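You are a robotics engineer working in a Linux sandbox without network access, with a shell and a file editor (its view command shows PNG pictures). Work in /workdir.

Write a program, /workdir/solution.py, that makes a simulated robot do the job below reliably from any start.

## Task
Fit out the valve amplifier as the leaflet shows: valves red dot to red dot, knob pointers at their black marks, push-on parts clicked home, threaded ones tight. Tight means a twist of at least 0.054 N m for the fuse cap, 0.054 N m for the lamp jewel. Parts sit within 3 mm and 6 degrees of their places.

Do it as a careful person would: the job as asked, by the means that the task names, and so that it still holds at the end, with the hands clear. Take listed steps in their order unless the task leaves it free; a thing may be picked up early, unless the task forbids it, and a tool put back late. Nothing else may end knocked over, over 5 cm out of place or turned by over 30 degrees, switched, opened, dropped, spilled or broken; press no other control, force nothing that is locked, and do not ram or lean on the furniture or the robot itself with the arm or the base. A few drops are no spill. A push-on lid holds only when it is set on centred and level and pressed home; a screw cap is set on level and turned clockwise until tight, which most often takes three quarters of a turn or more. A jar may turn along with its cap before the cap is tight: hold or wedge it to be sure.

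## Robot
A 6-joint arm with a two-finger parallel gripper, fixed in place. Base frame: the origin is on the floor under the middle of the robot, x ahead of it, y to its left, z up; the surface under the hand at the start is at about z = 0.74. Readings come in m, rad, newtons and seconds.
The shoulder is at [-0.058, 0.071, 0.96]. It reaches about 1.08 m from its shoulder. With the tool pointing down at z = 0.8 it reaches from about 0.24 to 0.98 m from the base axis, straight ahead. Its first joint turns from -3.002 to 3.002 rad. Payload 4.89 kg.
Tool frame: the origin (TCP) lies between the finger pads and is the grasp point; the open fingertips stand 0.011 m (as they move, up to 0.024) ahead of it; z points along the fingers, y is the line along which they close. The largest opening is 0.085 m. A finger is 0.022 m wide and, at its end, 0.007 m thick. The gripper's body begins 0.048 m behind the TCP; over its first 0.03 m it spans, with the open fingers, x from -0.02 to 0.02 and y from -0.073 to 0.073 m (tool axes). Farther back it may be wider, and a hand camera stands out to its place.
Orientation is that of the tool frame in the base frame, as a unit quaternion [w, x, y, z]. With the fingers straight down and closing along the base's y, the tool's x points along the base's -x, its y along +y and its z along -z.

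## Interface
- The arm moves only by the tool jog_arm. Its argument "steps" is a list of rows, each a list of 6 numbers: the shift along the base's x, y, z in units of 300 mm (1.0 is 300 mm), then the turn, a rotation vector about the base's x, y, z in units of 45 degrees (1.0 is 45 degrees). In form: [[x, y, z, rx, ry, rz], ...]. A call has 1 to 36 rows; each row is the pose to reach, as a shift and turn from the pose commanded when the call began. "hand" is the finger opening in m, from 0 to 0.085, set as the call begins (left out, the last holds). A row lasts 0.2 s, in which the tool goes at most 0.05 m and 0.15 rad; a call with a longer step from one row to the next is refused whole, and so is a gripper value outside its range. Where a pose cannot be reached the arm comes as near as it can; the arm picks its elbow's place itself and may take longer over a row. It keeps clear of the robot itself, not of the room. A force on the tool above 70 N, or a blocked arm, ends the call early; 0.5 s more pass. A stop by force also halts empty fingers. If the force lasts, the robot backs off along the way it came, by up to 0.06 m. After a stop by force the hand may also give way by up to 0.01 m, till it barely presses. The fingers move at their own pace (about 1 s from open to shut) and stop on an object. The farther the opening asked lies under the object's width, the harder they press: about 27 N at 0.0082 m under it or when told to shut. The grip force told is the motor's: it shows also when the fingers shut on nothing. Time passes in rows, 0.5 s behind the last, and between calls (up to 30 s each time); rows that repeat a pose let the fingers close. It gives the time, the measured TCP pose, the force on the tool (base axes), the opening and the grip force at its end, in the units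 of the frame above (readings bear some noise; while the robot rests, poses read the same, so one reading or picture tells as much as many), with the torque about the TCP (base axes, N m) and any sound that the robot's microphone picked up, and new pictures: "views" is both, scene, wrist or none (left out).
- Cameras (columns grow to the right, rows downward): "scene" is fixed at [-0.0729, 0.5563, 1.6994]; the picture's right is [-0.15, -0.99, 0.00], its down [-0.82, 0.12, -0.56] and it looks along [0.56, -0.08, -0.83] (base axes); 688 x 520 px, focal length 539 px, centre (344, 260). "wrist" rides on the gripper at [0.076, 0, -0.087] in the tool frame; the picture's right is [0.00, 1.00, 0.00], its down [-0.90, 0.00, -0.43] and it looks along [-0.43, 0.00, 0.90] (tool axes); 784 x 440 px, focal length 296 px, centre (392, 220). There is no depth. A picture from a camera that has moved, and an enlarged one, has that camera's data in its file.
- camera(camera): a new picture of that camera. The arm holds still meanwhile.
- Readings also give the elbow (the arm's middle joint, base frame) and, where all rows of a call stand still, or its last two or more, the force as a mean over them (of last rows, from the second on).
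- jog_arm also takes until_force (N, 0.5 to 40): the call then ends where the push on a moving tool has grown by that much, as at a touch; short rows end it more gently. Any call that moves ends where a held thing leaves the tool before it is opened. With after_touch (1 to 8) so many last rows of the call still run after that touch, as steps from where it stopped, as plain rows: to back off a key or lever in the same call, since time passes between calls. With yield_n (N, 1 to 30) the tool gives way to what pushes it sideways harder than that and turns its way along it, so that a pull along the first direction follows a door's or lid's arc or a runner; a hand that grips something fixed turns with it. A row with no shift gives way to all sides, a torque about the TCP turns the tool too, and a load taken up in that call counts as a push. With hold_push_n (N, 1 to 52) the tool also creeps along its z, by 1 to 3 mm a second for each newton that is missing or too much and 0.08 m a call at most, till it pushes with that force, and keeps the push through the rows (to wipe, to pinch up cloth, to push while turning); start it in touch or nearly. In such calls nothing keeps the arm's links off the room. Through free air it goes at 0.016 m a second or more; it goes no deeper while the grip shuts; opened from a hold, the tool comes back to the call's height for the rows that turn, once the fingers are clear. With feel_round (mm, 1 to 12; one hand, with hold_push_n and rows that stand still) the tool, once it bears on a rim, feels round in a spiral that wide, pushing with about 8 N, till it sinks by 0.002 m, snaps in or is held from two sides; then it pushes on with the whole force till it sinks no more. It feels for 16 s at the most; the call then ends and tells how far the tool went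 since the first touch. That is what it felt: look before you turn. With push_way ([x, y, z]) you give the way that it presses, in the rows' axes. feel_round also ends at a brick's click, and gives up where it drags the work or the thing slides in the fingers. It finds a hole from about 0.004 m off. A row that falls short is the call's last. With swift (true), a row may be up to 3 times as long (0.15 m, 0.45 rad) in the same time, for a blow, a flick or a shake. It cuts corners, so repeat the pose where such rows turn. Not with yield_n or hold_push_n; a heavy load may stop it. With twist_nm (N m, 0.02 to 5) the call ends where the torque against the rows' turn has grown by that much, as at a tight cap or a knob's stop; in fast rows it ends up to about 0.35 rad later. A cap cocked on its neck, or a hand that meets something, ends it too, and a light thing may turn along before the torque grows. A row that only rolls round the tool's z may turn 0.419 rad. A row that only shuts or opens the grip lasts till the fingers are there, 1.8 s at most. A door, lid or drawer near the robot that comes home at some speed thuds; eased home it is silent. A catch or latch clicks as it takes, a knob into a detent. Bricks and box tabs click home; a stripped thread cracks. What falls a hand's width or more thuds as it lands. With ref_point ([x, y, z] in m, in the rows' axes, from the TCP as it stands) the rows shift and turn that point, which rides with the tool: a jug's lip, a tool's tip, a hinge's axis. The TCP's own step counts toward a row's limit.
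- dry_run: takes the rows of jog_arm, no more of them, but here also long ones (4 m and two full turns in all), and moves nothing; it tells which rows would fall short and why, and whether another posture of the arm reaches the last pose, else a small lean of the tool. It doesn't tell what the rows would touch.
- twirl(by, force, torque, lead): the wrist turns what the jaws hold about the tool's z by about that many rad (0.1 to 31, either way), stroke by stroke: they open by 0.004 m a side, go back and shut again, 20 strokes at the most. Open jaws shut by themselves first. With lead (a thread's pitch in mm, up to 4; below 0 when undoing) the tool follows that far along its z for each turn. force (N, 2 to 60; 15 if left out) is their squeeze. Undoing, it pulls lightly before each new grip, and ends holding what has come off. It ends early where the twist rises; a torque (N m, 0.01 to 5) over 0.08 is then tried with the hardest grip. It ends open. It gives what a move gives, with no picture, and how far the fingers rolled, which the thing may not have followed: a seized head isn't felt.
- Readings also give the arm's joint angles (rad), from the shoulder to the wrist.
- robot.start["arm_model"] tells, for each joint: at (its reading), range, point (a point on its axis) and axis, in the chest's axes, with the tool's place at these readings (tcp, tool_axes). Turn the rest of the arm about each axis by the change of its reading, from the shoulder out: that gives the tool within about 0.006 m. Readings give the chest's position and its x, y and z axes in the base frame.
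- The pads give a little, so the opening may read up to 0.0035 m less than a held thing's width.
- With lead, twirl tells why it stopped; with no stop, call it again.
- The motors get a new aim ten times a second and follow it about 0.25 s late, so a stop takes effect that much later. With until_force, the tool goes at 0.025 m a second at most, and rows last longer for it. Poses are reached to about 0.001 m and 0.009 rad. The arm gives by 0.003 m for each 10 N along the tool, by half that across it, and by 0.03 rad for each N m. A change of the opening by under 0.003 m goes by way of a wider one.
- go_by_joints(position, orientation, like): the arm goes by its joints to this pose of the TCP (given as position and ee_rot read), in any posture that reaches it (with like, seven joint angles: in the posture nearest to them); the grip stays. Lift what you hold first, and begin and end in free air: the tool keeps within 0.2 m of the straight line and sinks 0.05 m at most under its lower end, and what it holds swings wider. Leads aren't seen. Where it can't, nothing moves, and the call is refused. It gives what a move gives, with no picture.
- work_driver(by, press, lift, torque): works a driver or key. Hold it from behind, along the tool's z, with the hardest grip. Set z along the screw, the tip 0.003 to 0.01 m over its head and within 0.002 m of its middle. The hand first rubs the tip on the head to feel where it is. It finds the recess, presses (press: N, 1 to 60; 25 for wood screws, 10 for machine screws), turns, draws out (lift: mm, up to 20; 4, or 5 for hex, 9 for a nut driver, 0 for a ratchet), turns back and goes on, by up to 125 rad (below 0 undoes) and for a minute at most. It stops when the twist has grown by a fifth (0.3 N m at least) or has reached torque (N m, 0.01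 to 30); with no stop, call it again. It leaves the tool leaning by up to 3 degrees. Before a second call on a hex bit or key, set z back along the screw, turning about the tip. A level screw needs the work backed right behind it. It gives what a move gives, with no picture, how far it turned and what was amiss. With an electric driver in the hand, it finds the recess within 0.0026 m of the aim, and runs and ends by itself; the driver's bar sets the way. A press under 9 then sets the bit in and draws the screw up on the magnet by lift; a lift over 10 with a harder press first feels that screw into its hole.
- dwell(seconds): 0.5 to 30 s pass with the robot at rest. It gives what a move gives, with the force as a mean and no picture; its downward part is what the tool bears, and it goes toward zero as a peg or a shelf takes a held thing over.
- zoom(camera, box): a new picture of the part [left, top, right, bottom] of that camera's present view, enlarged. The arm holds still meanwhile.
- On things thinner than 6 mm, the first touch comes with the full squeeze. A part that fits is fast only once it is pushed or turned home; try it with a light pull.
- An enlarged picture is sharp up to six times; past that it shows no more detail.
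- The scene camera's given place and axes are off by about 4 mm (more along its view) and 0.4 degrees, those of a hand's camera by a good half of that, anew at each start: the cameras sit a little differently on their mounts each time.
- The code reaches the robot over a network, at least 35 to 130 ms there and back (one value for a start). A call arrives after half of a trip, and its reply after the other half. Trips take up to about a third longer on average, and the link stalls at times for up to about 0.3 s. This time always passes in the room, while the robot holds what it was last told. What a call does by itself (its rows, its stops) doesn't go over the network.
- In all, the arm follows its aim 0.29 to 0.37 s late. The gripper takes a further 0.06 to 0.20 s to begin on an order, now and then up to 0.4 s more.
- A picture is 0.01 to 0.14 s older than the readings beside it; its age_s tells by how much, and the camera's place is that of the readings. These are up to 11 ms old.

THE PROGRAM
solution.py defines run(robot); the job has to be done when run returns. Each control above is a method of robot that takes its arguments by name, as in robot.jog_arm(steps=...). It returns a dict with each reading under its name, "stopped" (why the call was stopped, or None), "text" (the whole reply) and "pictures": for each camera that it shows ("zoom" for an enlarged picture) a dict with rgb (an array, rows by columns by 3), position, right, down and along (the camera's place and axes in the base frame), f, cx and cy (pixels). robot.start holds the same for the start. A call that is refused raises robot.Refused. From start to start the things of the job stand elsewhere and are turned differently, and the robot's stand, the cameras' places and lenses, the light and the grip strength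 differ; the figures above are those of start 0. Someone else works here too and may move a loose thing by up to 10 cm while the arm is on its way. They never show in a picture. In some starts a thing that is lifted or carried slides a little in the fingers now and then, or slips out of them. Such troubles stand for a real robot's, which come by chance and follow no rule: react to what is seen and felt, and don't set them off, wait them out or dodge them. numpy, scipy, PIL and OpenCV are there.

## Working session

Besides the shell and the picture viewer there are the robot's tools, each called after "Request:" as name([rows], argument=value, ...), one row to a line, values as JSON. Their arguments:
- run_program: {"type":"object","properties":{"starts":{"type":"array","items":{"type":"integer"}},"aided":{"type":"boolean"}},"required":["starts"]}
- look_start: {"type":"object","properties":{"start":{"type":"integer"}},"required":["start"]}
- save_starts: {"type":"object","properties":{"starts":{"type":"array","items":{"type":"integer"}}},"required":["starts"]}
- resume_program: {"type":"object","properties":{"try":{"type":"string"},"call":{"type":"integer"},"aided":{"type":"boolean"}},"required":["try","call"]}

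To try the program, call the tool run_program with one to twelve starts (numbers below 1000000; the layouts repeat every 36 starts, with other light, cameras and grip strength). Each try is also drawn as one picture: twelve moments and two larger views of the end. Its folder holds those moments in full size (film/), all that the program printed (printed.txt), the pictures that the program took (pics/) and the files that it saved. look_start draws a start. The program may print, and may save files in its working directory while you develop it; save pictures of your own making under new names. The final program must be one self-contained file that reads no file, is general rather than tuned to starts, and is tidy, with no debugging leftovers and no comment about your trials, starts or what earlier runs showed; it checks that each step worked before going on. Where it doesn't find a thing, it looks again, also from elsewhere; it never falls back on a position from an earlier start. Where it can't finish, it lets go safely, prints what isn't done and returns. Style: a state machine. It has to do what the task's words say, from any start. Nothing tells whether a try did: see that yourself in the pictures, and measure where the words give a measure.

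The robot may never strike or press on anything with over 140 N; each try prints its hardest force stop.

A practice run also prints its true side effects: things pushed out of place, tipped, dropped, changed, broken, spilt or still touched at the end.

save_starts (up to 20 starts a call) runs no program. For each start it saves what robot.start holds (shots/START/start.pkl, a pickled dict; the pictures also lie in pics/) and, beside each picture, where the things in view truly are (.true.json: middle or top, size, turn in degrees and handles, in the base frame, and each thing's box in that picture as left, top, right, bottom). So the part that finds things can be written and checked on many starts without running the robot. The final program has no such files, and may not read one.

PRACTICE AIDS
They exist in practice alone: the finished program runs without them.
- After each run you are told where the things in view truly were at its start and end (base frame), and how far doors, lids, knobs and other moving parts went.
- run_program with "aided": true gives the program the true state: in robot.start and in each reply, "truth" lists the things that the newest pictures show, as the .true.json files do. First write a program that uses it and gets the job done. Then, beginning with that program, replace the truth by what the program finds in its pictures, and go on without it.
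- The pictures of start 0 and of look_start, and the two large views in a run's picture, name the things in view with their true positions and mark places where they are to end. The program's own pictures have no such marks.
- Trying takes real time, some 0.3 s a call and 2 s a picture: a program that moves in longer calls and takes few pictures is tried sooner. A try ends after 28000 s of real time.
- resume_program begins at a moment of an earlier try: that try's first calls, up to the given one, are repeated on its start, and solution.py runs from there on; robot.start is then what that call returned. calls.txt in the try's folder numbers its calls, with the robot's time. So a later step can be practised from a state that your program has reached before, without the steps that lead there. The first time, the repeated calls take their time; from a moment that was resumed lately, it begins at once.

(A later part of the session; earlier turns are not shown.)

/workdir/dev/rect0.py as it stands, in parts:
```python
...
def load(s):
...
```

View /workdir/view/a.png

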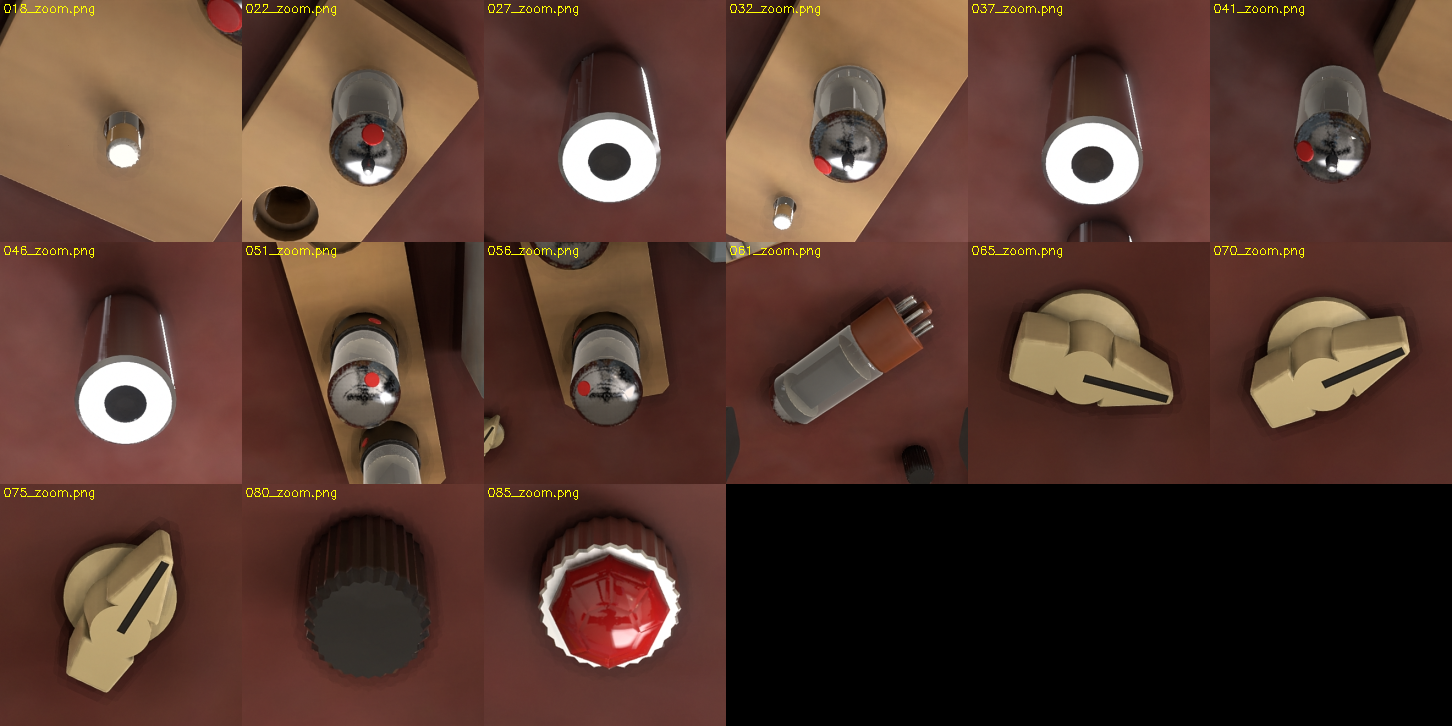

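View /workdir/runs/006_start10/pics/003_wrist.png

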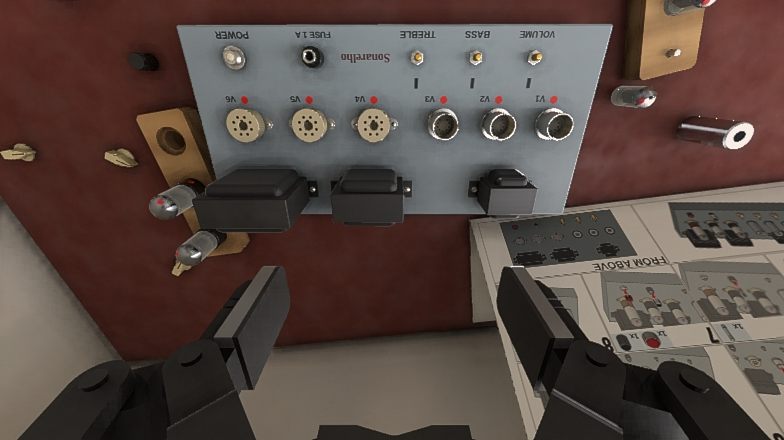

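```bash
cd /workdir; mkdir -p dev/src; cat > dev/src/00_head.py <<'E'
"""Fits out the valve amplifier in the order of its leaflet.

The hand camera finds the table and the chassis and is calibrated on the chassis' six red dots.  Each part is then
measured from close by, gripped in a way that suits both where it stands and where it goes, checked in the hand,
felt into its place, and checked again.  Lengths are in metres and angles in radians, in the robot's base frame.
"""
from dataclasses import dataclass, field

import cv2
import numpy as np
from scipy import ndimage
from scipy.optimize import least_squares
from scipy.spatial.transform import Rotation

MM = 0.001
UP = np.array([0.0, 0.0, 1.0])
TABLE_Z = 0.740
DECK_Z = TABLE_Z + 57.3 * MM
HOLDER_Z = TABLE_Z + 26 * MM


@dataclass(frozen=True)
class Kind:
    """The shape of one sort of part.  Heights count from the part's foot."""
    name: str
    radius: float
    height: float
    width: float  # between the pads when gripped
    grip: tuple  # lowest and highest point of the wall that the pads hold
    rim: float  # height of the foot over the deck where it first meets its socket
    seat: float  # height of the foot over the deck when it is home
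    push: float  # force that seats it
    keyed: bool = False
    threaded: bool = False


def kind_in_mm(name, radius, height, width, grip, rim, seat, push, **flags):
    return Kind(name, radius * MM, height * MM, width * MM, (grip[0] * MM, grip[1] * MM), rim * MM, seat * MM,
                push, **flags)


SMALL = kind_in_mm("small valve", 10.5, 52, 21, (25, 42), 23.6, 2.7, 14, keyed=True)
SHIELD = kind_in_mm("valve shield", 14.5, 58, 29, (28, 56), 54, 4.7, 10)
OUTPUT = kind_in_mm("output valve", 16, 84, 28.4, (44, 70), 14.7, 1.7, 12, keyed=True)
RECTIFIER = kind_in_mm("rectifier valve", 16, 102, 28.4, (58, 86), 14.7, 1.7, 12, keyed=True)
FUSE = kind_in_mm("glass fuse", 3, 32, 6.3, (24, 32), 21.5, 0.7, 3)
CAP = kind_in_mm("fuse cap", 9, 22, 17.5, (7, 22), 32.7, 17.7, 4, threaded=True)
JEWEL = kind_in_mm("lamp jewel", 10, 17, 19.9, (3, 11), 14, 8, 4, threaded=True)
KNOB = kind_in_mm("pointer knob", 19, 15, 12.2, (5, 15), 13, 3.7, 8, keyed=True)

# The chassis in its own frame: x along the row of valves, y toward the transformers.
CHASSIS_HALF = np.array([200, 95]) * MM
DOTS = np.array([[x, -30] for x in (-160, -105, -50, 20, 85, 150)]) * MM
VALVE_ROW, CONTROL_ROW = -7.2, -67.1
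STEPS = [(kind, np.array([x, y]) * MM) for kind, y, xs in (
    (SMALL, VALVE_ROW, (-160, -105, -50)), (SHIELD, VALVE_ROW, (-160, -105, -50)), (OUTPUT, VALVE_ROW, (20, 85)),
    (RECTIFIER, VALVE_ROW, (150,)), (FUSE, CONTROL_ROW, (75,)), (CAP, CONTROL_ROW, (75,)),
    (JEWEL, CONTROL_ROW, (150,)), (KNOB, CONTROL_ROW, (-132, -77, -22))) for x in xs]
POSTS = np.array(  # x, y, radius, height of what stands on the bare deck
    [(x, VALVE_ROW, 12.4, 23.6) for x in (-160, -105, -50)] + [(x, VALVE_ROW, 16, 14.7) for x in (20, 85, 150)]
    + [(x, CONTROL_ROW, 3, 13) for x in (-132, -77, -22)]
    + [(75, CONTROL_ROW, 9, 14), (75, CONTROL_ROW, 5.5, 21.5), (150, CONTROL_ROW, 10, 4.5),
       (150, CONTROL_ROW, 7, 14)]) * MM
TRANSFORMERS = np.array([(-115, 66, 25, 27, 73), (25, 66, 40, 27, 73), (141, 66, 49, 27, 73)]) * MM  # x, y, half sizes, height
E
cat > dev/src/10_geometry.py <<'E'


# ---------------------------------------------------------------------------------------------------------------------
# Geometry.  A hand pose is [x, y, z, yaw, tilt]: the fingers lean by tilt toward the heading yaw and close across it.

def wrap(angle):
    return (angle + np.pi) % (2 * np.pi) - np.pi


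def unit(v):
    return v / np.linalg.norm(v, axis=-1, keepdims=True)


def heading(yaw):
    return np.stack([np.cos(yaw), np.sin(yaw), np.zeros_like(yaw)], -1)


def bearing(v):
    return np.arctan2(v[..., 1], v[..., 0])


def spin(yaw):
    """Rotation about the vertical."""
    return Rotation.from_rotvec(yaw * UP).as_matrix()


def tool_axes(poses):
    """Rotation matrices of hand poses."""
    ahead, tilt = heading(poses[..., 3]), poses[..., 4:5]
    z = np.sin(tilt) * ahead - np.cos(tilt) * UP
    y = np.cross(UP, ahead)
    return np.stack([np.cross(y, z), y, z], -1)


def raised(poses, height):
    return poses + np.array([0, 0, height, 0, 0])


def between(a, b, step, turn):
    """Evenly spaced poses from a (left out) to b."""
    n = max(1.0, np.linalg.norm(b[:3] - a[:3]) / step, np.linalg.norm(b[3:] - a[3:]) / turn)
    return np.linspace(a, b, int(np.ceil(n - 1e-6)) + 1)[1:]


@dataclass
class Frame:
    """A level frame."""
    origin: np.ndarray
    yaw: float

    def world(self, xy, z):
        xy = np.asarray(xy, float)
        flat = self.origin[:2] + xy @ spin(self.yaw)[:2, :2].T
        return np.concatenate([flat, np.broadcast_to(z, xy.shape[:-1])[..., None]], -1)

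    def local(self, points):
        return (points[..., :2] - self.origin[:2]) @ spin(self.yaw)[:2, :2]


def fingertip(opening):
    """How far the fingertips stand ahead of the TCP."""
    link = 57.15 * MM
    return 24 * MM - link * (1 - np.sqrt(1 - (opening / 2 / link - 0.09) ** 2))


def hand_spheres(opening):
    """Spheres (x, y, z, radius in the tool frame) that cover the gripper and its camera."""
    h, t = opening / 2 / MM, fingertip(opening) / MM
    knuckle, crank = np.array([h + 25, t - 45.5]), np.array([58, -63 - h / 2])
    side = [(x, h + y, t, 0) for x in (-11, -5.5, 0, 5.5, 11) for y in (0, 7.5)]
    side += [(x, h + 3.75, t - z, 3.9) for x in (-7.3, 0, 7.3) for z in (4, 12, 22, 33)]
    side += [(x, h + 10, t - z, 4.2) for x in (-3.5, 3.5) for z in (11, 20, 29, 38)]
    side += [(x, h + 15, t - 43, 7) for x in (-7, 7)]
    side += [(x, *(knuckle + k * (crank - knuckle)), 7.5) for x in (-7, 7) for k in (0, 0.25, 0.5, 0.75, 1)]
    side += [(x, h + 7, t - 45, 6.5) for x in (-13, 13)]
    side += [(0, 42, -84, 20), (0, 22, -80, 24), (-41, 12, -96, 15), (-41, 12, -110, 15)]
    middle = [(0, 0, -70, 22), (80, 0, -99.5, 23), (55, 0, -112, 16)] + [(0, 0, z, 41) for z in range(-125, -250, -30)]
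    return np.array(side + [(x, -y, z, r) for x, y, z, r in side] + middle) * MM


class Kinematics:
    """Closed-form model of the arm in its elbow-up posture."""
    UPPER, FORE, SIDE, WRIST, HAND = 0.425, 0.392, 0.134, 0.1, 0.242
    REACH, ROLL = 0.808, 2.85

    def __init__(self, start):
        self.shoulder = np.array(start["chest position"]) + start["arm_model"]["point"][0]

    def solve(self, poses):
        """Whether the poses are in reach, the wrist's roll there, and spheres that cover wrist and forearm."""
        axes = tool_axes(poses)
        x, z = axes[..., 0], axes[..., 2]
        centre = poses[:, :3] - self.HAND * z
        out = centre - self.shoulder
        radius = np.linalg.norm(out[:, :2], axis=1)
        ahead = heading(bearing(out) - np.arcsin(np.minimum(1, self.SIDE / radius)))
        left = np.cross(UP, ahead)
        back = unit(np.cross(left, z))
        roll = np.arctan2(np.sum(np.cross(back, x) * z, 1), np.sum(back * x, 1))
        knee = centre + self.WRIST * back
        end = knee - self.SIDE * left
        along, height = np.sum((end - self.shoulder) * ahead, 1), end[:, 2] - self.shoulder[2]
        span = np.hypot(along, height)
        bend = np.clip((self.UPPER ** 2 + span ** 2 - self.FORE ** 2) / (2 * self.UPPER * span), -1, 1)
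        rise = np.arctan2(height, along) + np.arccos(bend)
        elbow = self.shoulder + self.UPPER * (np.cos(rise)[:, None] * ahead + np.sin(rise)[:, None] * UP)
        ok = (span < self.REACH) & (span > 0.17) & (along > 0.05) & (abs(roll) < self.ROLL)
        points = [centre - 0.05 * back, centre, knee + 0.05 * back, knee - 0.07 * left, end, end - 0.05 * left]
        points += [end + k * (elbow - end) for k in (0.2, 0.4, 0.6)]
        return ok, roll, np.stack(points, 1)

    def unwound(self, poses):
        """The same poses with their yaw on the side of the wrist's stop where the arm really is."""
        poses = np.array(poses, float, ndmin=2)
        _, roll, _ = self.solve(poses)
        guess = bearing(poses[:, :3] - self.shoulder) - roll
        poses[:, 3] = guess + wrap(poses[:, 3] - guess)
        return poses
E
cat > dev/src/20_world.py <<'E'


# ---------------------------------------------------------------------------------------------------------------------
# What stands in the room, and how near the arm comes to it.

@dataclass(eq=False)
class Part:
    kind: Kind
    foot: np.ndarray
    axis: np.ndarray = field(default_factory=UP.copy)  # from the foot to the top
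    yaw: float = 0.0  # of an upright keyed part; equals the chassis' yaw when it is fitted
    fitted: bool = False

    @property
    def upright(self):
        return self.axis[2] > 0.9

    @property
    def middle(self):
        return self.foot + self.axis * self.kind.height / 2


def prism_gap(side, points, top):
    """Distance to an upright prism, from the distance to its outline."""
    over = points[..., 2] - top
    return np.where((side > 0) & (over > 0), np.hypot(side, over), np.maximum(side, over))


def box_gap(points, frame, half, top):
    d = abs(frame.local(points)) - half
    return prism_gap(np.where(d.min(-1) > 0, np.linalg.norm(d, axis=-1), d.max(-1)), points, top)


def post_gap(points, centre, radius, top):
    return prism_gap(np.hypot(points[..., 0] - centre[0], points[..., 1] - centre[1]) - radius, points, top)


def part_gap(points, part):
    along = (points - part.foot) @ part.axis
    side = np.linalg.norm(points - part.foot - along[..., None] * part.axis, axis=-1) - part.kind.radius
    over = np.maximum(-along, along - part.kind.height)
    return np.where((side > 0) & (over > 0), np.hypot(side, over), np.maximum(side, over))


class World:
    """The table's frame has x pointing away from the robot.  Walls are assumed along its three far edges."""
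    HOLDER_HALF = np.array([95, 28]) * MM
    EASEL_HALF, EASEL_HEIGHT, EASEL_SLOPE = np.array([0.097, 0.21]), 0.265, np.radians(63)

    def __init__(self, kinematics):
        self.kinematics = kinematics
        self.table = self.table_half = self.chassis = self.easel = None
        self.holders, self.parts = [], []

    def easel_gap(self, points):
        ahead = self.easel.local(points)[..., 0] + self.EASEL_HALF[0]
        slope = (points[..., 2] - TABLE_Z) * np.cos(self.EASEL_SLOPE) - ahead * np.sin(self.EASEL_SLOPE)
        return np.maximum(slope, box_gap(points, self.easel, self.EASEL_HALF, TABLE_Z + self.EASEL_HEIGHT))

    def gap(self, points, skip=()):
        """Distance from points to the nearest thing, less the doubt about where that thing is."""
        gap = points[..., 2] - TABLE_Z
        if self.table:
            at = self.table.local(points)
            gap = np.minimum(gap, np.minimum(self.table_half[0] - at[..., 0], self.table_half[1] - abs(at[..., 1])))
        if self.easel:
            gap = np.minimum(gap, self.easel_gap(points) - 8 * MM)
        low = points[..., 2] < DECK_Z + 0.16
        gap[low] = np.minimum(gap[low], self.clutter_gap(points[low], skip))
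        return gap

    def clutter_gap(self, points, skip):
        gaps = [np.full(len(points), np.inf)]
        if not len(points):
            return gaps[0]
        low, high = points[:, :2].min(0) - 0.15, points[:, :2].max(0) + 0.15

        def near(centre):
            return np.all((centre[:2] > low) & (centre[:2] < high))

        if self.chassis:
            gaps.append(box_gap(points, self.chassis, CHASSIS_HALF + 1 * MM, DECK_Z))
            for x, y, half_x, half_y, height in TRANSFORMERS:
                frame = Frame(self.chassis.world((x, y), 0), self.chassis.yaw)
                gaps.append(box_gap(points, frame, (half_x, half_y), DECK_Z + height) - 2 * MM)
            for centre, (radius, height) in zip(self.chassis.world(POSTS[:, :2], 0), POSTS[:, 2:]):
                if near(centre):
                    gaps.append(post_gap(points, centre, radius, DECK_Z + height))
        gaps += [box_gap(points, holder, self.HOLDER_HALF + 2 * MM, HOLDER_Z) for holder in self.holders]
        gaps += [part_gap(points, part) - (0 if part.fitted else 2 * MM)
                 for part in self.parts if part not in skip and near(part.middle)]
        return np.min(gaps, 0)

    def clearance(self, poses, opening, skip=(), load=None):
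        """Least distance of arm, hand and load (spheres in the tool frame) at each pose; -1 when out of reach."""
        ok, _, arm = self.kinematics.solve(poses)
        spheres = hand_spheres(opening) if load is None else np.vstack([hand_spheres(opening), load])
        hand = poses[ok, None, :3] + spheres[:, :3] @ tool_axes(poses[ok]).transpose(0, 2, 1)
        result = np.full(len(poses), -1.0)
        result[ok] = np.minimum((self.gap(hand, skip) - spheres[:, 3]).min(1, initial=1),
                                (self.gap(arm[ok], skip) - 0.05).min(1, initial=1))
        return result

    def path_clearance(self, waypoints, opening, skip=(), load=None):
        """Clearance along a path, counted only where it is tighter than at both ends or under 25 mm."""
        poses = np.vstack([waypoints[0]] + [between(a, b, 12 * MM, 0.1) for a, b in zip(waypoints, waypoints[1:])])
        ok, roll, _ = self.kinematics.solve(poses)
        if not ok[1:].all() or abs(np.diff(roll)).max() > 1:
            return -1.0
        return self.clearance(poses[1:], opening, skip, load).min()
E
cat > dev/src/30_plan.py <<'E'


# ---------------------------------------------------------------------------------------------------------------------
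# Planning: grips, viewpoints and routes.

PAD_HALF = 11 * MM
SLACK = 10 * MM  # how much wider than a part the fingers open
TILTS = np.radians([0, 8, -8, 16, -16, 24, -24, 32, -32, 40, -40])
YAWS = np.radians(np.arange(0, 360, 10))


@dataclass
class Grip:
    """A hand pose relative to an upright part: the TCP lies reach ahead of the part's axis and height over its foot."""
    yaw: float
    tilt: float
    reach: float
    height: float
    width: float

    def pose(self, foot, part_yaw):
        yaw = part_yaw + self.yaw
        return np.r_[foot + self.reach * heading(yaw) + self.height * UP, yaw, self.tilt]


def make_grip(kind, yaw, tilt, lift=0.0, width=None):
    """The grip whose lowest pad corner is lift over the lower end of the wall, with the axis well inside the pads."""
    width = width or kind.width
    lean, side = abs(tilt), np.copysign(1, tilt)
    level = min(0.6 * (kind.grip[1] - kind.grip[0]), 12 * MM)
    far = 2 * PAD_HALF / np.cos(lean) - level * np.tan(lean)
    corner = (min(far, level / max(np.tan(lean), 1e-6)) - level * np.tan(lean)) / 2
    tip = fingertip(width)
    return Grip(yaw, tilt, side * (PAD_HALF * np.cos(lean) - tip * np.sin(lean) - corner),
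                kind.grip[0] + lift + PAD_HALF * np.sin(lean) + tip * np.cos(lean), width)


def grips_for(kind):
    yaws = (0.5 * np.pi, 1.5 * np.pi) if kind is KNOB else YAWS
    return [make_grip(kind, yaw, tilt) for tilt in TILTS for yaw in yaws]


def tightness(clearance):
    """Cost of a small clearance."""
    return np.where(clearance > 0.7 * MM, 4 * MM / (np.maximum(clearance, 0) + 1 * MM), np.inf)


class Planner:
    def __init__(self, world):
        self.world, self.kinematics = world, world.kinematics

    def column_cost(self, poses, width, rise, skip):
        """Cost of going straight down to each pose from rise above it, with the fingers a little open."""
        clearance = self.world.clearance(poses, width, skip)
        for height in np.r_[0, np.arange(15 * MM, rise, 20 * MM), rise]:
            ok = clearance > 0
            clearance[ok] = np.minimum(
                clearance[ok], self.world.clearance(raised(poses[ok], height), width + SLACK, skip))
        return tightness(clearance)

    def pick_rise(self, part):
        """How far a part must be lifted before it may move sideways."""
        kind = part.kind
        return max(kind.height - kind.grip[0], HOLDER_Z - part.foot[2]) + 25 * MM

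    def place_rise(self, kind):
        return max(kind.rim - kind.seat + 25 * MM, kind.height - kind.grip[0] + 20 * MM)

    def pick_costs(self, part, grips, yaw):
        poses = np.array([grip.pose(part.foot, yaw) for grip in grips])
        lean = np.array([abs(grip.tilt) for grip in grips])
        return self.column_cost(poses, grips[0].width, self.pick_rise(part), (part,)) + 3 * lean

    def place_costs(self, kind, grips, foot, yaw, skip):
        poses = np.array([grip.pose(foot, yaw) for grip in grips])
        return self.column_cost(poses, grips[0].width, self.place_rise(kind), skip)

    def direct(self, part, seat, yaw, under):
        """The best grip for taking a part straight to its seat, and the part's yaw there; None if there is none."""
        kind, grips = part.kind, grips_for(part.kind)
        pick = self.pick_costs(part, grips, part.yaw)
        place = self.place_costs(kind, grips, seat, yaw, (part, *under))
        if kind.keyed:
            best = np.argmin(pick + place)
            return (grips[best], yaw) if np.isfinite((pick + place)[best]) else None
        pick, place = pick.reshape(len(TILTS), -1), place.reshape(len(TILTS), -1)
        if kind.threaded:  # start where the hand can turn farthest
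            place = np.array([sum(np.roll(row, k) for k in range(4)) / 4 for row in place])
            place = place - 0.04 * np.array([self.free_arc(row) for row in place])
        row = np.argmin(pick.min(1) + place.min(1))
        if not np.isfinite(pick[row].min() + place[row].min()):
            return None
        here, there = np.argmin(pick[row]), np.argmin(place[row])
        return grips[row * len(YAWS) + here], yaw + YAWS[there] - YAWS[here]

    @staticmethod
    def free_arc(costs):
        """For each yaw, over how many steps clockwise the cost stays finite."""
        free = np.isfinite(costs)
        return np.sum(np.cumprod([np.roll(free, k) for k in range(12)], 0), 0)

    def free_spots(self, part):
        """Roomy places on the table within easy reach, the best first."""
        world = self.world
        u, v = np.meshgrid(*(np.arange(0.08 - half, half - 0.08, 0.02) for half in world.table_half))
        spots = world.table.world(np.stack([u.ravel(), v.ravel()], -1), TABLE_Z)
        radius = np.linalg.norm((spots - self.kinematics.shoulder)[:, :2], axis=1)
        room = np.minimum(world.clutter_gap(spots + 10 * MM * UP, (part,)), world.gap(spots + 0.12 * UP, (part,)))
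        if world.easel:
            room = np.minimum(room, world.easel_gap(spots))
        score = np.minimum(room, 0.09) - 0.5 * np.maximum(0, abs(radius - 0.58) - 0.14)
        score -= 0.02 * np.linalg.norm(spots - part.middle, axis=1)
        chosen = []
        for spot in spots[[i for i in np.argsort(-score) if room[i] > part.kind.radius + 15 * MM]]:
            if len(chosen) < 6 and all(np.linalg.norm(spot - other) > 0.05 for other in chosen):
                chosen.append(spot)
        return chosen

    def route(self, start, goal, opening, skip=(), load=None):
        """Waypoints from start to goal that keep clear of everything, as low and short as may be; else None."""
        start, goal = self.kinematics.unwound([start, goal])
        ends = self.world.clearance(np.array([start, goal]), opening, skip, load)
        wanted = min(20 * MM, 0.8 * ends[ends > -1].min(initial=1))
        best, best_clearance = None, min(0, wanted) - 1 * MM
        for waypoints in self.routes(start, goal):
            clearance = self.world.path_clearance([start, *waypoints, goal], opening, skip, load)
            if clearance >= wanted:
                return [*waypoints, goal]
            if clearance > best_clearance:
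                best, best_clearance = [*waypoints, goal], clearance
        return best

    def routes(self, start, goal):
        def at(pose, z, xy=None):
            return np.r_[pose[:2] if xy is None else xy, z, pose[3:]]

        yield []
        heights = max(start[2], goal[2]) + np.array([0, 0.03, 0.06, 0.1, 0.15, 0.22])
        for z in heights:
            yield [at(start, z), at(goal, z)]
        shoulder = self.kinematics.shoulder
        hubs = [shoulder + radius * heading(bearing(point - shoulder))
                for radius in (0.55, 0.42, 0.7) for point in (goal[:3], (start[:3] + goal[:3]) / 2, start[:3])]
        if self.world.table:
            hubs.append(shoulder + 0.5 * heading(bearing(self.world.table.origin - shoulder)))
        for z in np.r_[heights[2:], 1.1, 1.2]:
            for hub in hubs:
                turn = [at(start, z, hub[:2]), at(goal, z, hub[:2])]
                for rise in (1, 0.4, 0):
                    yield [at(start, start[2] + rise * max(0, z - start[2])), *turn,
                           at(goal, goal[2] + rise * max(0, z - goal[2]))]
E
cat > dev/build.sh <<'E'
#!/bin/bash
# build.sh [extra files...] : concatenates dev/src/*.py (+ extras) into solution.py
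cd /workdir; cat dev/src/[0-8]*.py "$@" > solution.py; python3 -m py_compile solution.py && wc -l solution.py
E
chmod +x dev/build.sh
cat > dev/layout.py <<'E'
import json,pickle,numpy as np,sys
sys.path.insert(0,'/workdir')
from solution import *
TABLES=pickle.load(open('/workdir/dev/tables.pkl','rb'))
KINDS={k.name:k for k in (SMALL,SHIELD,OUTPUT,RECTIFIER,FUSE,CAP,JEWEL,KNOB)}
def things(s):
    th={}
    for c in ('scene','wrist'):
        for t in json.load(open(f'/workdir/shots/{s}/pics/000_{c}.true.json'))['things']:
            th[(t['name'],tuple(t['centre']))]=t
    return list(th.values())
def part_of(t):
    k=KINDS[t['name']]; c=np.array(t['centre']); y=np.radians(t['yaw'])
    if t['tilt']>20: return Part(k,c-heading(y)*k.height/2,heading(y))
    foot=np.r_[c[:2],t['foot_top_z'][0]]
    if k is KNOB: foot=foot-0.004*heading(y+np.pi/2)
    return Part(k,foot,yaw=y)
def world(s):
    st=pickle.load(open(f'/workdir/shots/{s}/start.pkl','rb'))
    w=World(Kinematics(st)); cx,cy,_,_,ang=TABLES[s]
    yaw=np.radians(round(ang/45)*45)
    if heading(yaw)[:2]@[cx-0.06,cy]<0: yaw+=np.pi
    w.table=Frame(np.array([cx,cy,0.74]),yaw); w.table_half=np.array([0.3,0.55])
    w.easel=Frame(w.table.world((0.18,0.27),0.74),yaw)
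    for t in things(s):
        c=np.array(t['centre']); y=np.radians(t['yaw'])
        if t['name']=='amplifier chassis': w.chassis=Frame(c,y)
        elif t['name']=='valve holder': w.holders.append(Frame(c,y+np.pi/2))
        elif t['name']=='leaflet': w.easel=Frame(c,y+np.pi/2)
        else: w.parts.append(part_of(t))
    return w
E
cat > dev/plan_test.py <<'E'
from layout import *
import time
for s in range(36):
    w=world(s); P=Planner(w); out=[]; t0=time.time()
    for kind,xy in STEPS:
        seat=w.chassis.world(xy,DECK_Z+kind.seat)
        c=[p for p in w.parts if p.kind is kind and not p.fitted and p.upright]
        under=[p for p in w.parts if p.fitted and np.linalg.norm((p.foot-seat)[:2])<0.005]
        g=grips_for(kind)
        pc=P.place_costs(kind,g,seat,w.chassis.yaw,under)
        tag=kind.name.split()[0][:2]+kind.name.split()[1][:1]
        if not np.isfinite(pc).any(): out.append(tag+':NOPLACE')
        if c:
            p=c[0]; r=P.direct(p,seat,w.chassis.yaw,under)
            if r is None:
                out.append(tag+(':stage' if np.isfinite(P.pick_costs(p,g,p.yaw)).any() else ':NOPICK(%.2f)'%np.linalg.norm(p.foot[:2]-[0.06,0])))
            elif r[0].tilt: out.append(tag+':%d'%round(np.degrees(r[0].tilt)))
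            w.parts.remove(p)
        w.parts.append(Part(kind,seat,yaw=w.chassis.yaw,fitted=True))
    print(s,'%.1fs'%(time.time()-t0),np.round(w.table.local(w.chassis.origin),2),round(np.degrees(wrap(w.chassis.yaw-w.table.yaw))),' '.join(out))
E
dev/build.sh; cd dev; python3 plan_test.py
```

```text
443 solution.py
Still running in the background as job /tmp/bash_jobs.1000/95f8d10a6b3d (pid 2110).
```

```bash
cat /tmp/bash_jobs.1000/95f8d10a6b3d/stdout /tmp/bash_jobs.1000/95f8d10a6b3d/stderr; top -bn1 | head -12
```

```text
443 solution.py
top - 17:02:08 up  1:12,  0 users,  load average: 1.07, 0.91, 0.51
Tasks: 76 total, 2 running, 74 sleep, 0 d-sleep, 0 stopped, 0 zombie
%Cpu(s): 48.9 us,  4.4 sy,  0.0 ni, 42.2 id,  2.2 wa,  0.0 hi,  2.2 si,  0.0 st 
MiB Mem :   3987.3 total,   3685.8 free,    339.5 used,    170.6 buff/cache     
MiB Swap:      0.0 total,      0.0 free,      0.0 used.   3647.8 avail Mem 

  PID USER      PR  NI    VIRT    RES    SHR S  %CPU  %MEM     TIME+ COMMAND
 2125 agent     20   0  514688 114436  50388 R 101.9   2.8   9:56.07 python3.13
  445 root      20   0    5544   1072    952 S   4.9   0.0   0:00.92 memfd:sea+
 2249 agent     20   0    8484   5600   3340 R   4.9   0.1   0:00.01 top
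    1 root      10 -10   67124  12460   9632 S   0.0   0.3   0:18.85 process_a+
    2 root      20   0       0      0      0 S   0.0   0.0   0:00.00 kthreadd
```

```bash
kill -- -$(cat /tmp/bash_jobs.1000/95f8d10a6b3d/pid); cd /workdir/dev; sed -i 's/for s in range(36):/for s in map(int,sys.argv[1:]):/' plan_test.py; timeout 100 python3 -u -m cProfile -s tottime plan_test.py 0 | head -30
```

```text
0 15.4s [ 0.04 -0.13] -176 smv:-8 smv:16 vas:8 pok:-8 pok:16
         1584737 function calls (1566659 primitive calls) in 16.493 seconds

   Ordered by: internal time

   ncalls  tottime  percall  cumtime  percall filename:lineno(function)
    19921    5.510    0.000    5.510    0.000 {method 'reduce' of 'numpy.ufunc' objects}
     1698    2.333    0.001    3.244    0.002 solution.py:220(part_gap)
     4943    2.000    0.000    2.002    0.000 solution.py:205(prism_gap)
     3082    1.008    0.000    1.151    0.000 solution.py:120(local)
     2766    0.963    0.000    2.084    0.001 solution.py:216(post_gap)
     2177    0.460    0.000    6.282    0.003 solution.py:211(box_gap)
     4432    0.384    0.000    1.750    0.000 _linalg.py:2623(norm)
      452    0.347    0.001   13.975    0.031 solution.py:242(gap)
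      226    0.252    0.001   14.621    0.065 solution.py:276(clearance)
     4478    0.213    0.000    0.213    0.000 solution.py:86(spin)
      452    0.188    0.000   11.935    0.026 solution.py:254(clutter_gap)
    14467    0.184    0.000    0.262    0.000 _index_tricks_impl.py:344(__getitem__)
    91/88    0.168    0.002    0.175    0.002 {built-in method _imp.create_dynamic}
     9614    0.150    0.000    0.181    0.000 solution.py:318(make_grip)
     1002    0.118    0.000    0.118    0.000 {method 'read' of '_io.BufferedReader' objects}
    15769    0.106    0.000    0.130    0.000 shape_base.py:380(stack)
      506    0.088    0.000    0.088    0.000 {built-in method marshal.loads}
     9012    0.087    0.000    0.230    0.000 solution.py:260(near)
    15091    0.087    0.000    0.275    0.000 solution.py:78(heading)
    17411    0.080    0.000    0.080    0.000 {built-in method builtins.abs}
    14410    0.072    0.000    0.568    0.000 solution.py:313(pose)
      452    0.071    0.000    1.475    0.003 solution.py:237(easel_gap)
     1396    0.070    0.000    0.221    0.000 solution.py:115(world)
      226    0.056    0.000    0.261    0.001 solution.py:153(solve)
```

```bash
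cd /workdir; python3 - <<'E'
import re
s=open('dev/src/20_world.py').read()
a=s.index('def prism_gap'); 
s=s[:a]+'''def corner_gap(a, b):
    """Signed distance to a shape, from the signed distances to two of its bounds at right angles."""
    return np.hypot(np.maximum(a, 0), np.maximum(b, 0)) + np.minimum(np.maximum(a, b), 0)


def box_gap(frame, half, top, points):
    x, y = (abs(frame.local(points)) - half).T
    return corner_gap(corner_gap(x, y), points[:, 2] - top)


def rod_gap(foot, axis, radius, length, points):
    offset = points - foot
    along = offset @ axis
    side = np.sqrt(np.maximum(np.einsum("ij,ij->i", offset, offset) - along ** 2, 0))
    return corner_gap(side - radius, np.maximum(-along, along - length))


class World:
    """The table's frame has x pointing away from the robot.  Walls are assumed along its three far edges."""
    HOLDER_HALF = np.array([95, 28]) * MM
    EASEL_HALF, EASEL_HEIGHT, EASEL_SLOPE = np.array([0.097, 0.21]), 0.265, np.radians(63)

    def __init__(self, kinematics):
        self.kinematics = kinematics
        self.table = self.table_half = self.chassis = self.easel = None
        self.holders, self.parts = [], []

    def easel_gap(self, points):
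        ahead = self.easel.local(points)[:, 0] + self.EASEL_HALF[0]
        slope = (points[:, 2] - TABLE_Z) * np.cos(self.EASEL_SLOPE) - ahead * np.sin(self.EASEL_SLOPE)
        return np.maximum(slope, box_gap(self.easel, self.EASEL_HALF, TABLE_Z + self.EASEL_HEIGHT, points)) - 8 * MM

    def solids(self, skip):
        """Each thing on the table, grown by the doubt about its place: (middle, extent, top, distance function)."""
        def box(frame, half, top):
            return frame.origin, np.hypot(*half), top, partial(box_gap, frame, half, top)

        def rod(foot, axis, radius, length):
            return (foot + axis * length / 2, radius + length / 2 * np.hypot(*axis[:2]),
                    foot[2] + max(0, length * axis[2]) + radius, partial(rod_gap, foot, axis, radius, length))

        if self.easel:
            yield self.easel.origin, 0.25, TABLE_Z + self.EASEL_HEIGHT, self.easel_gap
        if self.chassis:
            yield box(self.chassis, CHASSIS_HALF + 1 * MM, DECK_Z)
            for x, y, half_x, half_y, height in TRANSFORMERS:
                yield box(Frame(self.chassis.world((x, y), 0), self.chassis.yaw), (half_x, half_y), DECK_Z + height)
            for x, y, radius, height in POSTS:
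                yield rod(self.chassis.world((x, y), DECK_Z), UP, radius, height)
        for holder in self.holders:
            yield box(holder, self.HOLDER_HALF + 2 * MM, HOLDER_Z)
        for part in self.parts:
            if part not in skip:
                doubt = 0 if part.fitted else 2 * MM
                yield rod(part.foot, part.axis, part.kind.radius + doubt, part.kind.height + doubt)

    def gap(self, points, radii, skip=(), far=30 * MM):
        """Distance from spheres to the nearest thing on the table or wall, up to far."""
        gap = np.full(len(points), far)
        if self.table:
            u, v = self.table.local(points).T
            gap = np.minimum(gap, np.minimum(self.table_half[0] - u, self.table_half[1] - abs(v)) - radii)
        x, y, z = points.T.copy()
        bottom, span = z - radii - far, radii + far
        for middle, extent, top, distance in self.solids(skip):
            near = np.flatnonzero((abs(x - middle[0]) < span + extent) & (bottom < top))
            near = near[abs(y[near] - middle[1]) < span[near] + extent]
            if len(near):
                gap[near] = np.minimum(gap[near], distance(points[near]) - radii[near])
        return gap

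    def clearance(self, poses, opening, skip=(), load=None):
        """Least distance of arm, hand and load (spheres in the tool frame) at each pose; -1 when out of reach."""
        ok, _, arm = self.kinematics.solve(poses)
        spheres = hand_spheres(opening) if load is None else np.vstack([hand_spheres(opening), load])
        hand = poses[ok, None, :3] + spheres[:, :3] @ tool_axes(poses[ok]).transpose(0, 2, 1)
        points = np.concatenate([hand, arm[ok]], 1).reshape(-1, 3)
        radii = np.r_[spheres[:, 3], np.full(arm.shape[1], 0.05)]
        every = np.tile(radii, ok.sum())
        gap = np.minimum(self.gap(points, every, skip), points[:, 2] - every - TABLE_Z)
        result = np.full(len(poses), -1.0)
        result[ok] = gap.reshape(-1, len(radii)).min(1)
        return result

    def path_clearance(self, waypoints, opening, skip=(), load=None):
        poses = np.vstack([waypoints[0]] + [between(a, b, 12 * MM, 0.1) for a, b in zip(waypoints, waypoints[1:])])
        ok, roll, _ = self.kinematics.solve(poses)
        if not ok[1:].all() or abs(np.diff(roll)).max() > 1:
            return -1.0
        return self.clearance(poses[1:], opening, skip, load).min()
'''
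open('dev/src/20_world.py','w').write(s)
s=open('dev/src/00_head.py').read()
s=s.replace("from dataclasses import dataclass, field\n","from dataclasses import dataclass, field\nfrom functools import partial\n")
open('dev/src/00_head.py','w').write(s)
s=open('dev/src/10_geometry.py').read()
s=s.replace('''    return Rotation.from_rotvec(yaw * UP).as_matrix()''','''    return np.array([[np.cos(yaw), -np.sin(yaw), 0], [np.sin(yaw), np.cos(yaw), 0], [0, 0, 1]])''')
open('dev/src/10_geometry.py','w').write(s)
s=open('dev/src/30_plan.py').read()
s=s.replace('''        room = np.minimum(world.clutter_gap(spots + 10 * MM * UP, (part,)), world.gap(spots + 0.12 * UP, (part,)))
        if world.easel:
            room = np.minimum(room, world.easel_gap(spots))
        score = np.minimum(room, 0.09) - ''','''        room = world.gap(spots + 5 * MM * UP, np.zeros(len(spots)), (part,), far=0.09)
        score = room - ''')
open('dev/src/30_plan.py','w').write(s)
E
dev/build.sh; cd dev; export OMP_NUM_THREADS=1 OPENBLAS_NUM_THREADS=1; (timeout 500 python3 -u plan_test.py $(seq 0 17) > /tmp/a.txt 2>&1 & timeout 500 python3 -u plan_test.py $(seq 18 35) > /tmp/b.txt 2>&1; wait); cat /tmp/a.txt /tmp/b.txt
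```

```text
444 solution.py
0 3.3s [ 0.04 -0.13] -176 smv:-8 smv:16 vas:8 pok:-8 pok:16
1 3.4s [-0.03 -0.02] -93 pok:-8 pok:NOPICK(0.88)
2 3.0s [ 0.04 -0.08] -174 smv:8 smv:8 vas:8 pok:stage
3 3.5s [-0.05 -0.01] -93 pok:NOPICK(0.69)
4 3.2s [-0.06 -0.09] -3 smv:-16 ouv:16 fuc:24 pok:NOPICK(0.97)
5 3.2s [-0.03 -0.06] -180 pok:stage pok:16
6 3.3s [-0.06 -0.02] -97 ouv:8 fuc:16
7 2.6s [ 0.04 -0.06] 169 smv:16 vas:16 pok:NOPLACE pok:stage
8 3.3s [-0.03 -0.03] -95 ouv:-40 pok:stage pok:NOPICK(0.98)
9 3.3s [-0.11 -0.02] 73 ouv:8 fuc:-16 laj:-8 pok:stage
10 3.5s [-0.02 -0.01] -98 pok:-16 pok:-16
11 3.2s [-0.08 -0.02] -95 vas:8 pok:-32
12 3.3s [-0.07 -0.01] -85 pok:-16
13 2.9s [ 0.02 -0.06] 167 smv:16 smv:8 vas:16 pok:NOPLACE pok:stage pok:24 pok:NOPICK(0.96)
14 4.1s [ 0.01 -0.06] -180 smv:8 vas:8 pok:-8
15 4.5s [ 0.06 -0.06] -175 smv:8 vas:8 fuc:24 pok:stage pok:8
16 4.5s [-0.05 -0.09] 173 pok:NOPICK(0.87)
17 5.8s [-0.04 -0.02] -87 vas:8 pok:stage
18 3.3s [-0.04 -0.03] 86 
19 3.8s [-0.03 -0.01] -93 fuc:24 laj:16 pok:24
20 3.1s [-0.12 -0.02] -68 
21 3.5s [-0.06  0.01] -84 smv:16 smv:8 smv:-8
22 2.9s [ 0.05 -0.1 ] 2 ouv:8 rev:-24 fuc:8 laj:stage pok:8
23 3.6s [-0.03 -0.02] -90 vas:8
24 3.2s [-0.02 -0.09] -8 ouv:-16 pok:8
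25 3.3s [-0.06  0.02] -90 vas:8 pok:NOPICK(0.92) pok:8
26 3.2s [-0.01 -0.07] 171 vas:8 ouv:8 pok:stage pok:8 pok:16
27 3.2s [-0.13 -0.02] -95 smv:16 ouv:8 fuc:16 laj:8
28 3.0s [-0.1  -0.02] -95 
29 3.4s [-0.04 -0.02] -82 smv:-24 laj:8 pok:8
30 3.5s [-0.05  0.03] -93 pok:NOPICK(0.97)
31 3.2s [ 0.04 -0.06] 2 fuc:16
32 5.9s [-0.07 -0.  ] -75 vas:8 pok:NOPICK(0.78) pok:8 pok:NOPICK(0.94)
33 3.9s [ 0.   -0.08] -5 smv:16 ouv:-16 rev:32 fuc:16 laj:stage pok:NOPICK(1.04)
34 3.9s [ 0.07 -0.08] -11 ouv:8 glf:8 fuc:8 laj:-24
35 4.4s [-0.07 -0.  ] -86 pok:32
```

```bash
cd /workdir; python3 - <<'E'
s=open('dev/src/30_plan.py').read()
s=s.replace('''    width: float

    def pose(self, foot, part_yaw):
        yaw = part_yaw + self.yaw
        return np.r_[foot + self.reach * heading(yaw) + self.height * UP, yaw, self.tilt]
''','''    width: float
    offset: float = 0.0  # of the gripped middle, toward a knob's pointer
    cost: float = 0.0

    def pose(self, foot, part_yaw):
        yaw = part_yaw + self.yaw
        tcp = foot + self.reach * heading(yaw) + self.offset * heading(part_yaw + np.pi / 2) + self.height * UP
        return np.r_[tcp, yaw, self.tilt]
''')
s=s.replace('''def make_grip(kind, yaw, tilt, lift=0.0, width=None):
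    """The grip whose lowest pad corner is lift over the lower end of the wall, with the axis well inside the pads."""''','''def make_grip(kind, yaw, tilt, width=None, offset=0.0, cost=0.0):
    """The grip whose lowest pad corner is at the lower end of the wall, with the part's axis well inside the pads."""''')
s=s.replace('''kind.grip[0] + lift + PAD_HALF * np.sin(lean) + tip * np.cos(lean), width)''','''kind.grip[0] + PAD_HALF * np.sin(lean) + tip * np.cos(lean), width, offset, cost + 3 * lean)''')
s=s.replace('''    yaws = (0.5 * np.pi, 1.5 * np.pi) if kind is KNOB else YAWS
    return [make_grip(kind, yaw, tilt) for tilt in TILTS for yaw in yaws]
''','''    if kind is not KNOB:
        return [make_grip(kind, yaw, tilt) for tilt in TILTS for yaw in YAWS]
    across = [make_grip(kind, yaw, tilt) for tilt in TILTS for yaw in (0.5 * np.pi, 1.5 * np.pi)]
    return across + [make_grip(kind, yaw, tilt, 30 * MM, 4 * MM, 3) for tilt in TILTS for yaw in (0, np.pi)]
''')
s=s.replace('''    def column_cost(self, poses, width, rise, skip):
        """Cost of going straight down to each pose from rise above it, with the fingers a little open."""
        clearance = self.world.clearance(poses, width, skip)
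        for height in np.r_[0, np.arange(15 * MM, rise, 20 * MM), rise]:
            ok = clearance > 0
            clearance[ok] = np.minimum(
                clearance[ok], self.world.clearance(raised(poses[ok], height), width + SLACK, skip))
        return tightness(clearance)
''','''    def column_costs(self, grips, foot, yaw, rise, skip):
        """Cost of going straight down to each grip from rise above it, with the fingers shut or a little open."""
        poses = np.array([grip.pose(foot, yaw) for grip in grips])
        widths = np.array([grip.width for grip in grips])
        clearance = np.ones(len(grips))
        for width in set(widths):
            for height, slack in [(0, 0), (0, SLACK), (rise, SLACK)] + [(h, SLACK) for h in np.arange(0.015, rise, 0.02)]:
                ok = (clearance > 0) & (widths == width)
                clearance[ok] = np.minimum(
                    clearance[ok], self.world.clearance(raised(poses[ok], height), width + slack, skip))
        return tightness(clearance)
''')
s=s.replace('''        poses = np.array([grip.pose(part.foot, yaw) for grip in grips])
        lean = np.array([abs(grip.tilt) for grip in grips])
        return self.column_cost(poses, grips[0].width, self.pick_rise(part), (part,)) + 3 * lean
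''','''        return self.column_costs(grips, part.foot, yaw, self.pick_rise(part), (part,)) + [grip.cost for grip in grips]
''')
s=s.replace('''        poses = np.array([grip.pose(foot, yaw) for grip in grips])
        return self.column_cost(poses, grips[0].width, self.place_rise(kind), skip)
''','''        return self.column_costs(grips, foot, yaw, self.place_rise(kind), skip)
''')
open('dev/src/30_plan.py','w').write(s)
s=open('dev/plan_test.py').read()
s=s.replace("elif r[0].tilt: out.append(tag+':%d'%round(np.degrees(r[0].tilt)))","elif r[0].tilt or r[0].offset: out.append(tag+':%d'%round(np.degrees(r[0].tilt))+('L' if r[0].offset else ''))")
s=s.replace("NOPICK(%.2f)'%np.linalg.norm(p.foot[:2]-[0.06,0])","NOPICK(%.2f %s %d)'%(np.linalg.norm(p.foot[:2]-[0.06,0]),np.round(w.table.local(p.foot),2),np.degrees(wrap(p.yaw-w.table.yaw)))")
open('dev/plan_test.py','w').write(s)
E
dev/build.sh; cd dev; export OMP_NUM_THREADS=1 OPENBLAS_NUM_THREADS=1; (timeout 500 python3 -u plan_test.py 1 2 3 4 5 7 8 9 13 > /tmp/a.txt 2>&1 & timeout 500 python3 -u plan_test.py 15 16 17 25 26 30 32 33 > /tmp/b.txt 2>&1; wait); cat /tmp/a.txt /tmp/b.txt; python3 - <<'E'
from layout import *
for s in range(40):
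    for t in things(s):
        if t['name']=='leaflet':
            w=world(s); print(s,np.round(w.table.local(np.array(t['centre'])),3),t['yaw']-np.degrees(w.table.yaw),t['size'])
E
```

```text
449 solution.py
1 4.6s [-0.03 -0.02] -93 pok:-8 pok:stage
2 4.1s [ 0.04 -0.08] -174 smv:8 smv:8 vas:8 pok:stage
3 4.6s [-0.05 -0.01] -93 pok:NOPICK(0.69 [-0.21 -0.41] -54)
4 5.1s [-0.06 -0.09] -3 smv:-16 ouv:16 fuc:24 pok:stage
5 4.5s [-0.03 -0.06] -180 pok:stage pok:16
7 3.6s [ 0.04 -0.06] 169 smv:16 vas:16 pok:NOPLACE pok:stage
8 5.6s [-0.03 -0.03] -95 ouv:-40 pok:stage pok:stage
9 4.8s [-0.11 -0.02] 73 ouv:8 fuc:-16 laj:-8 pok:stage
13 4.0s [ 0.02 -0.06] 167 smv:16 smv:8 vas:16 pok:NOPLACE pok:stage pok:24 pok:stage
15 4.2s [ 0.06 -0.06] -175 smv:8 vas:8 fuc:24 pok:stage pok:8
16 6.8s [-0.05 -0.09] 173 pok:stage
17 5.2s [-0.04 -0.02] -87 vas:8 pok:stage
25 5.3s [-0.06  0.02] -90 vas:8 pok:stage pok:8
26 4.3s [-0.01 -0.07] 171 vas:8 ouv:8 pok:stage pok:8 pok:16
30 4.7s [-0.05  0.03] -93 pok:stage
32 4.7s [-0.07 -0.  ] -75 vas:8 pok:stage pok:8 pok:stage
33 3.6s [ 0.   -0.08] -5 smv:16 ouv:-16 rev:32 fuc:16 laj:stage pok:stage
20 [0.174 0.26 ] -95.0 [0.42, 0.193, 0.265]
23 [0.19  0.282] -90.0 [0.42, 0.193, 0.265]
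```

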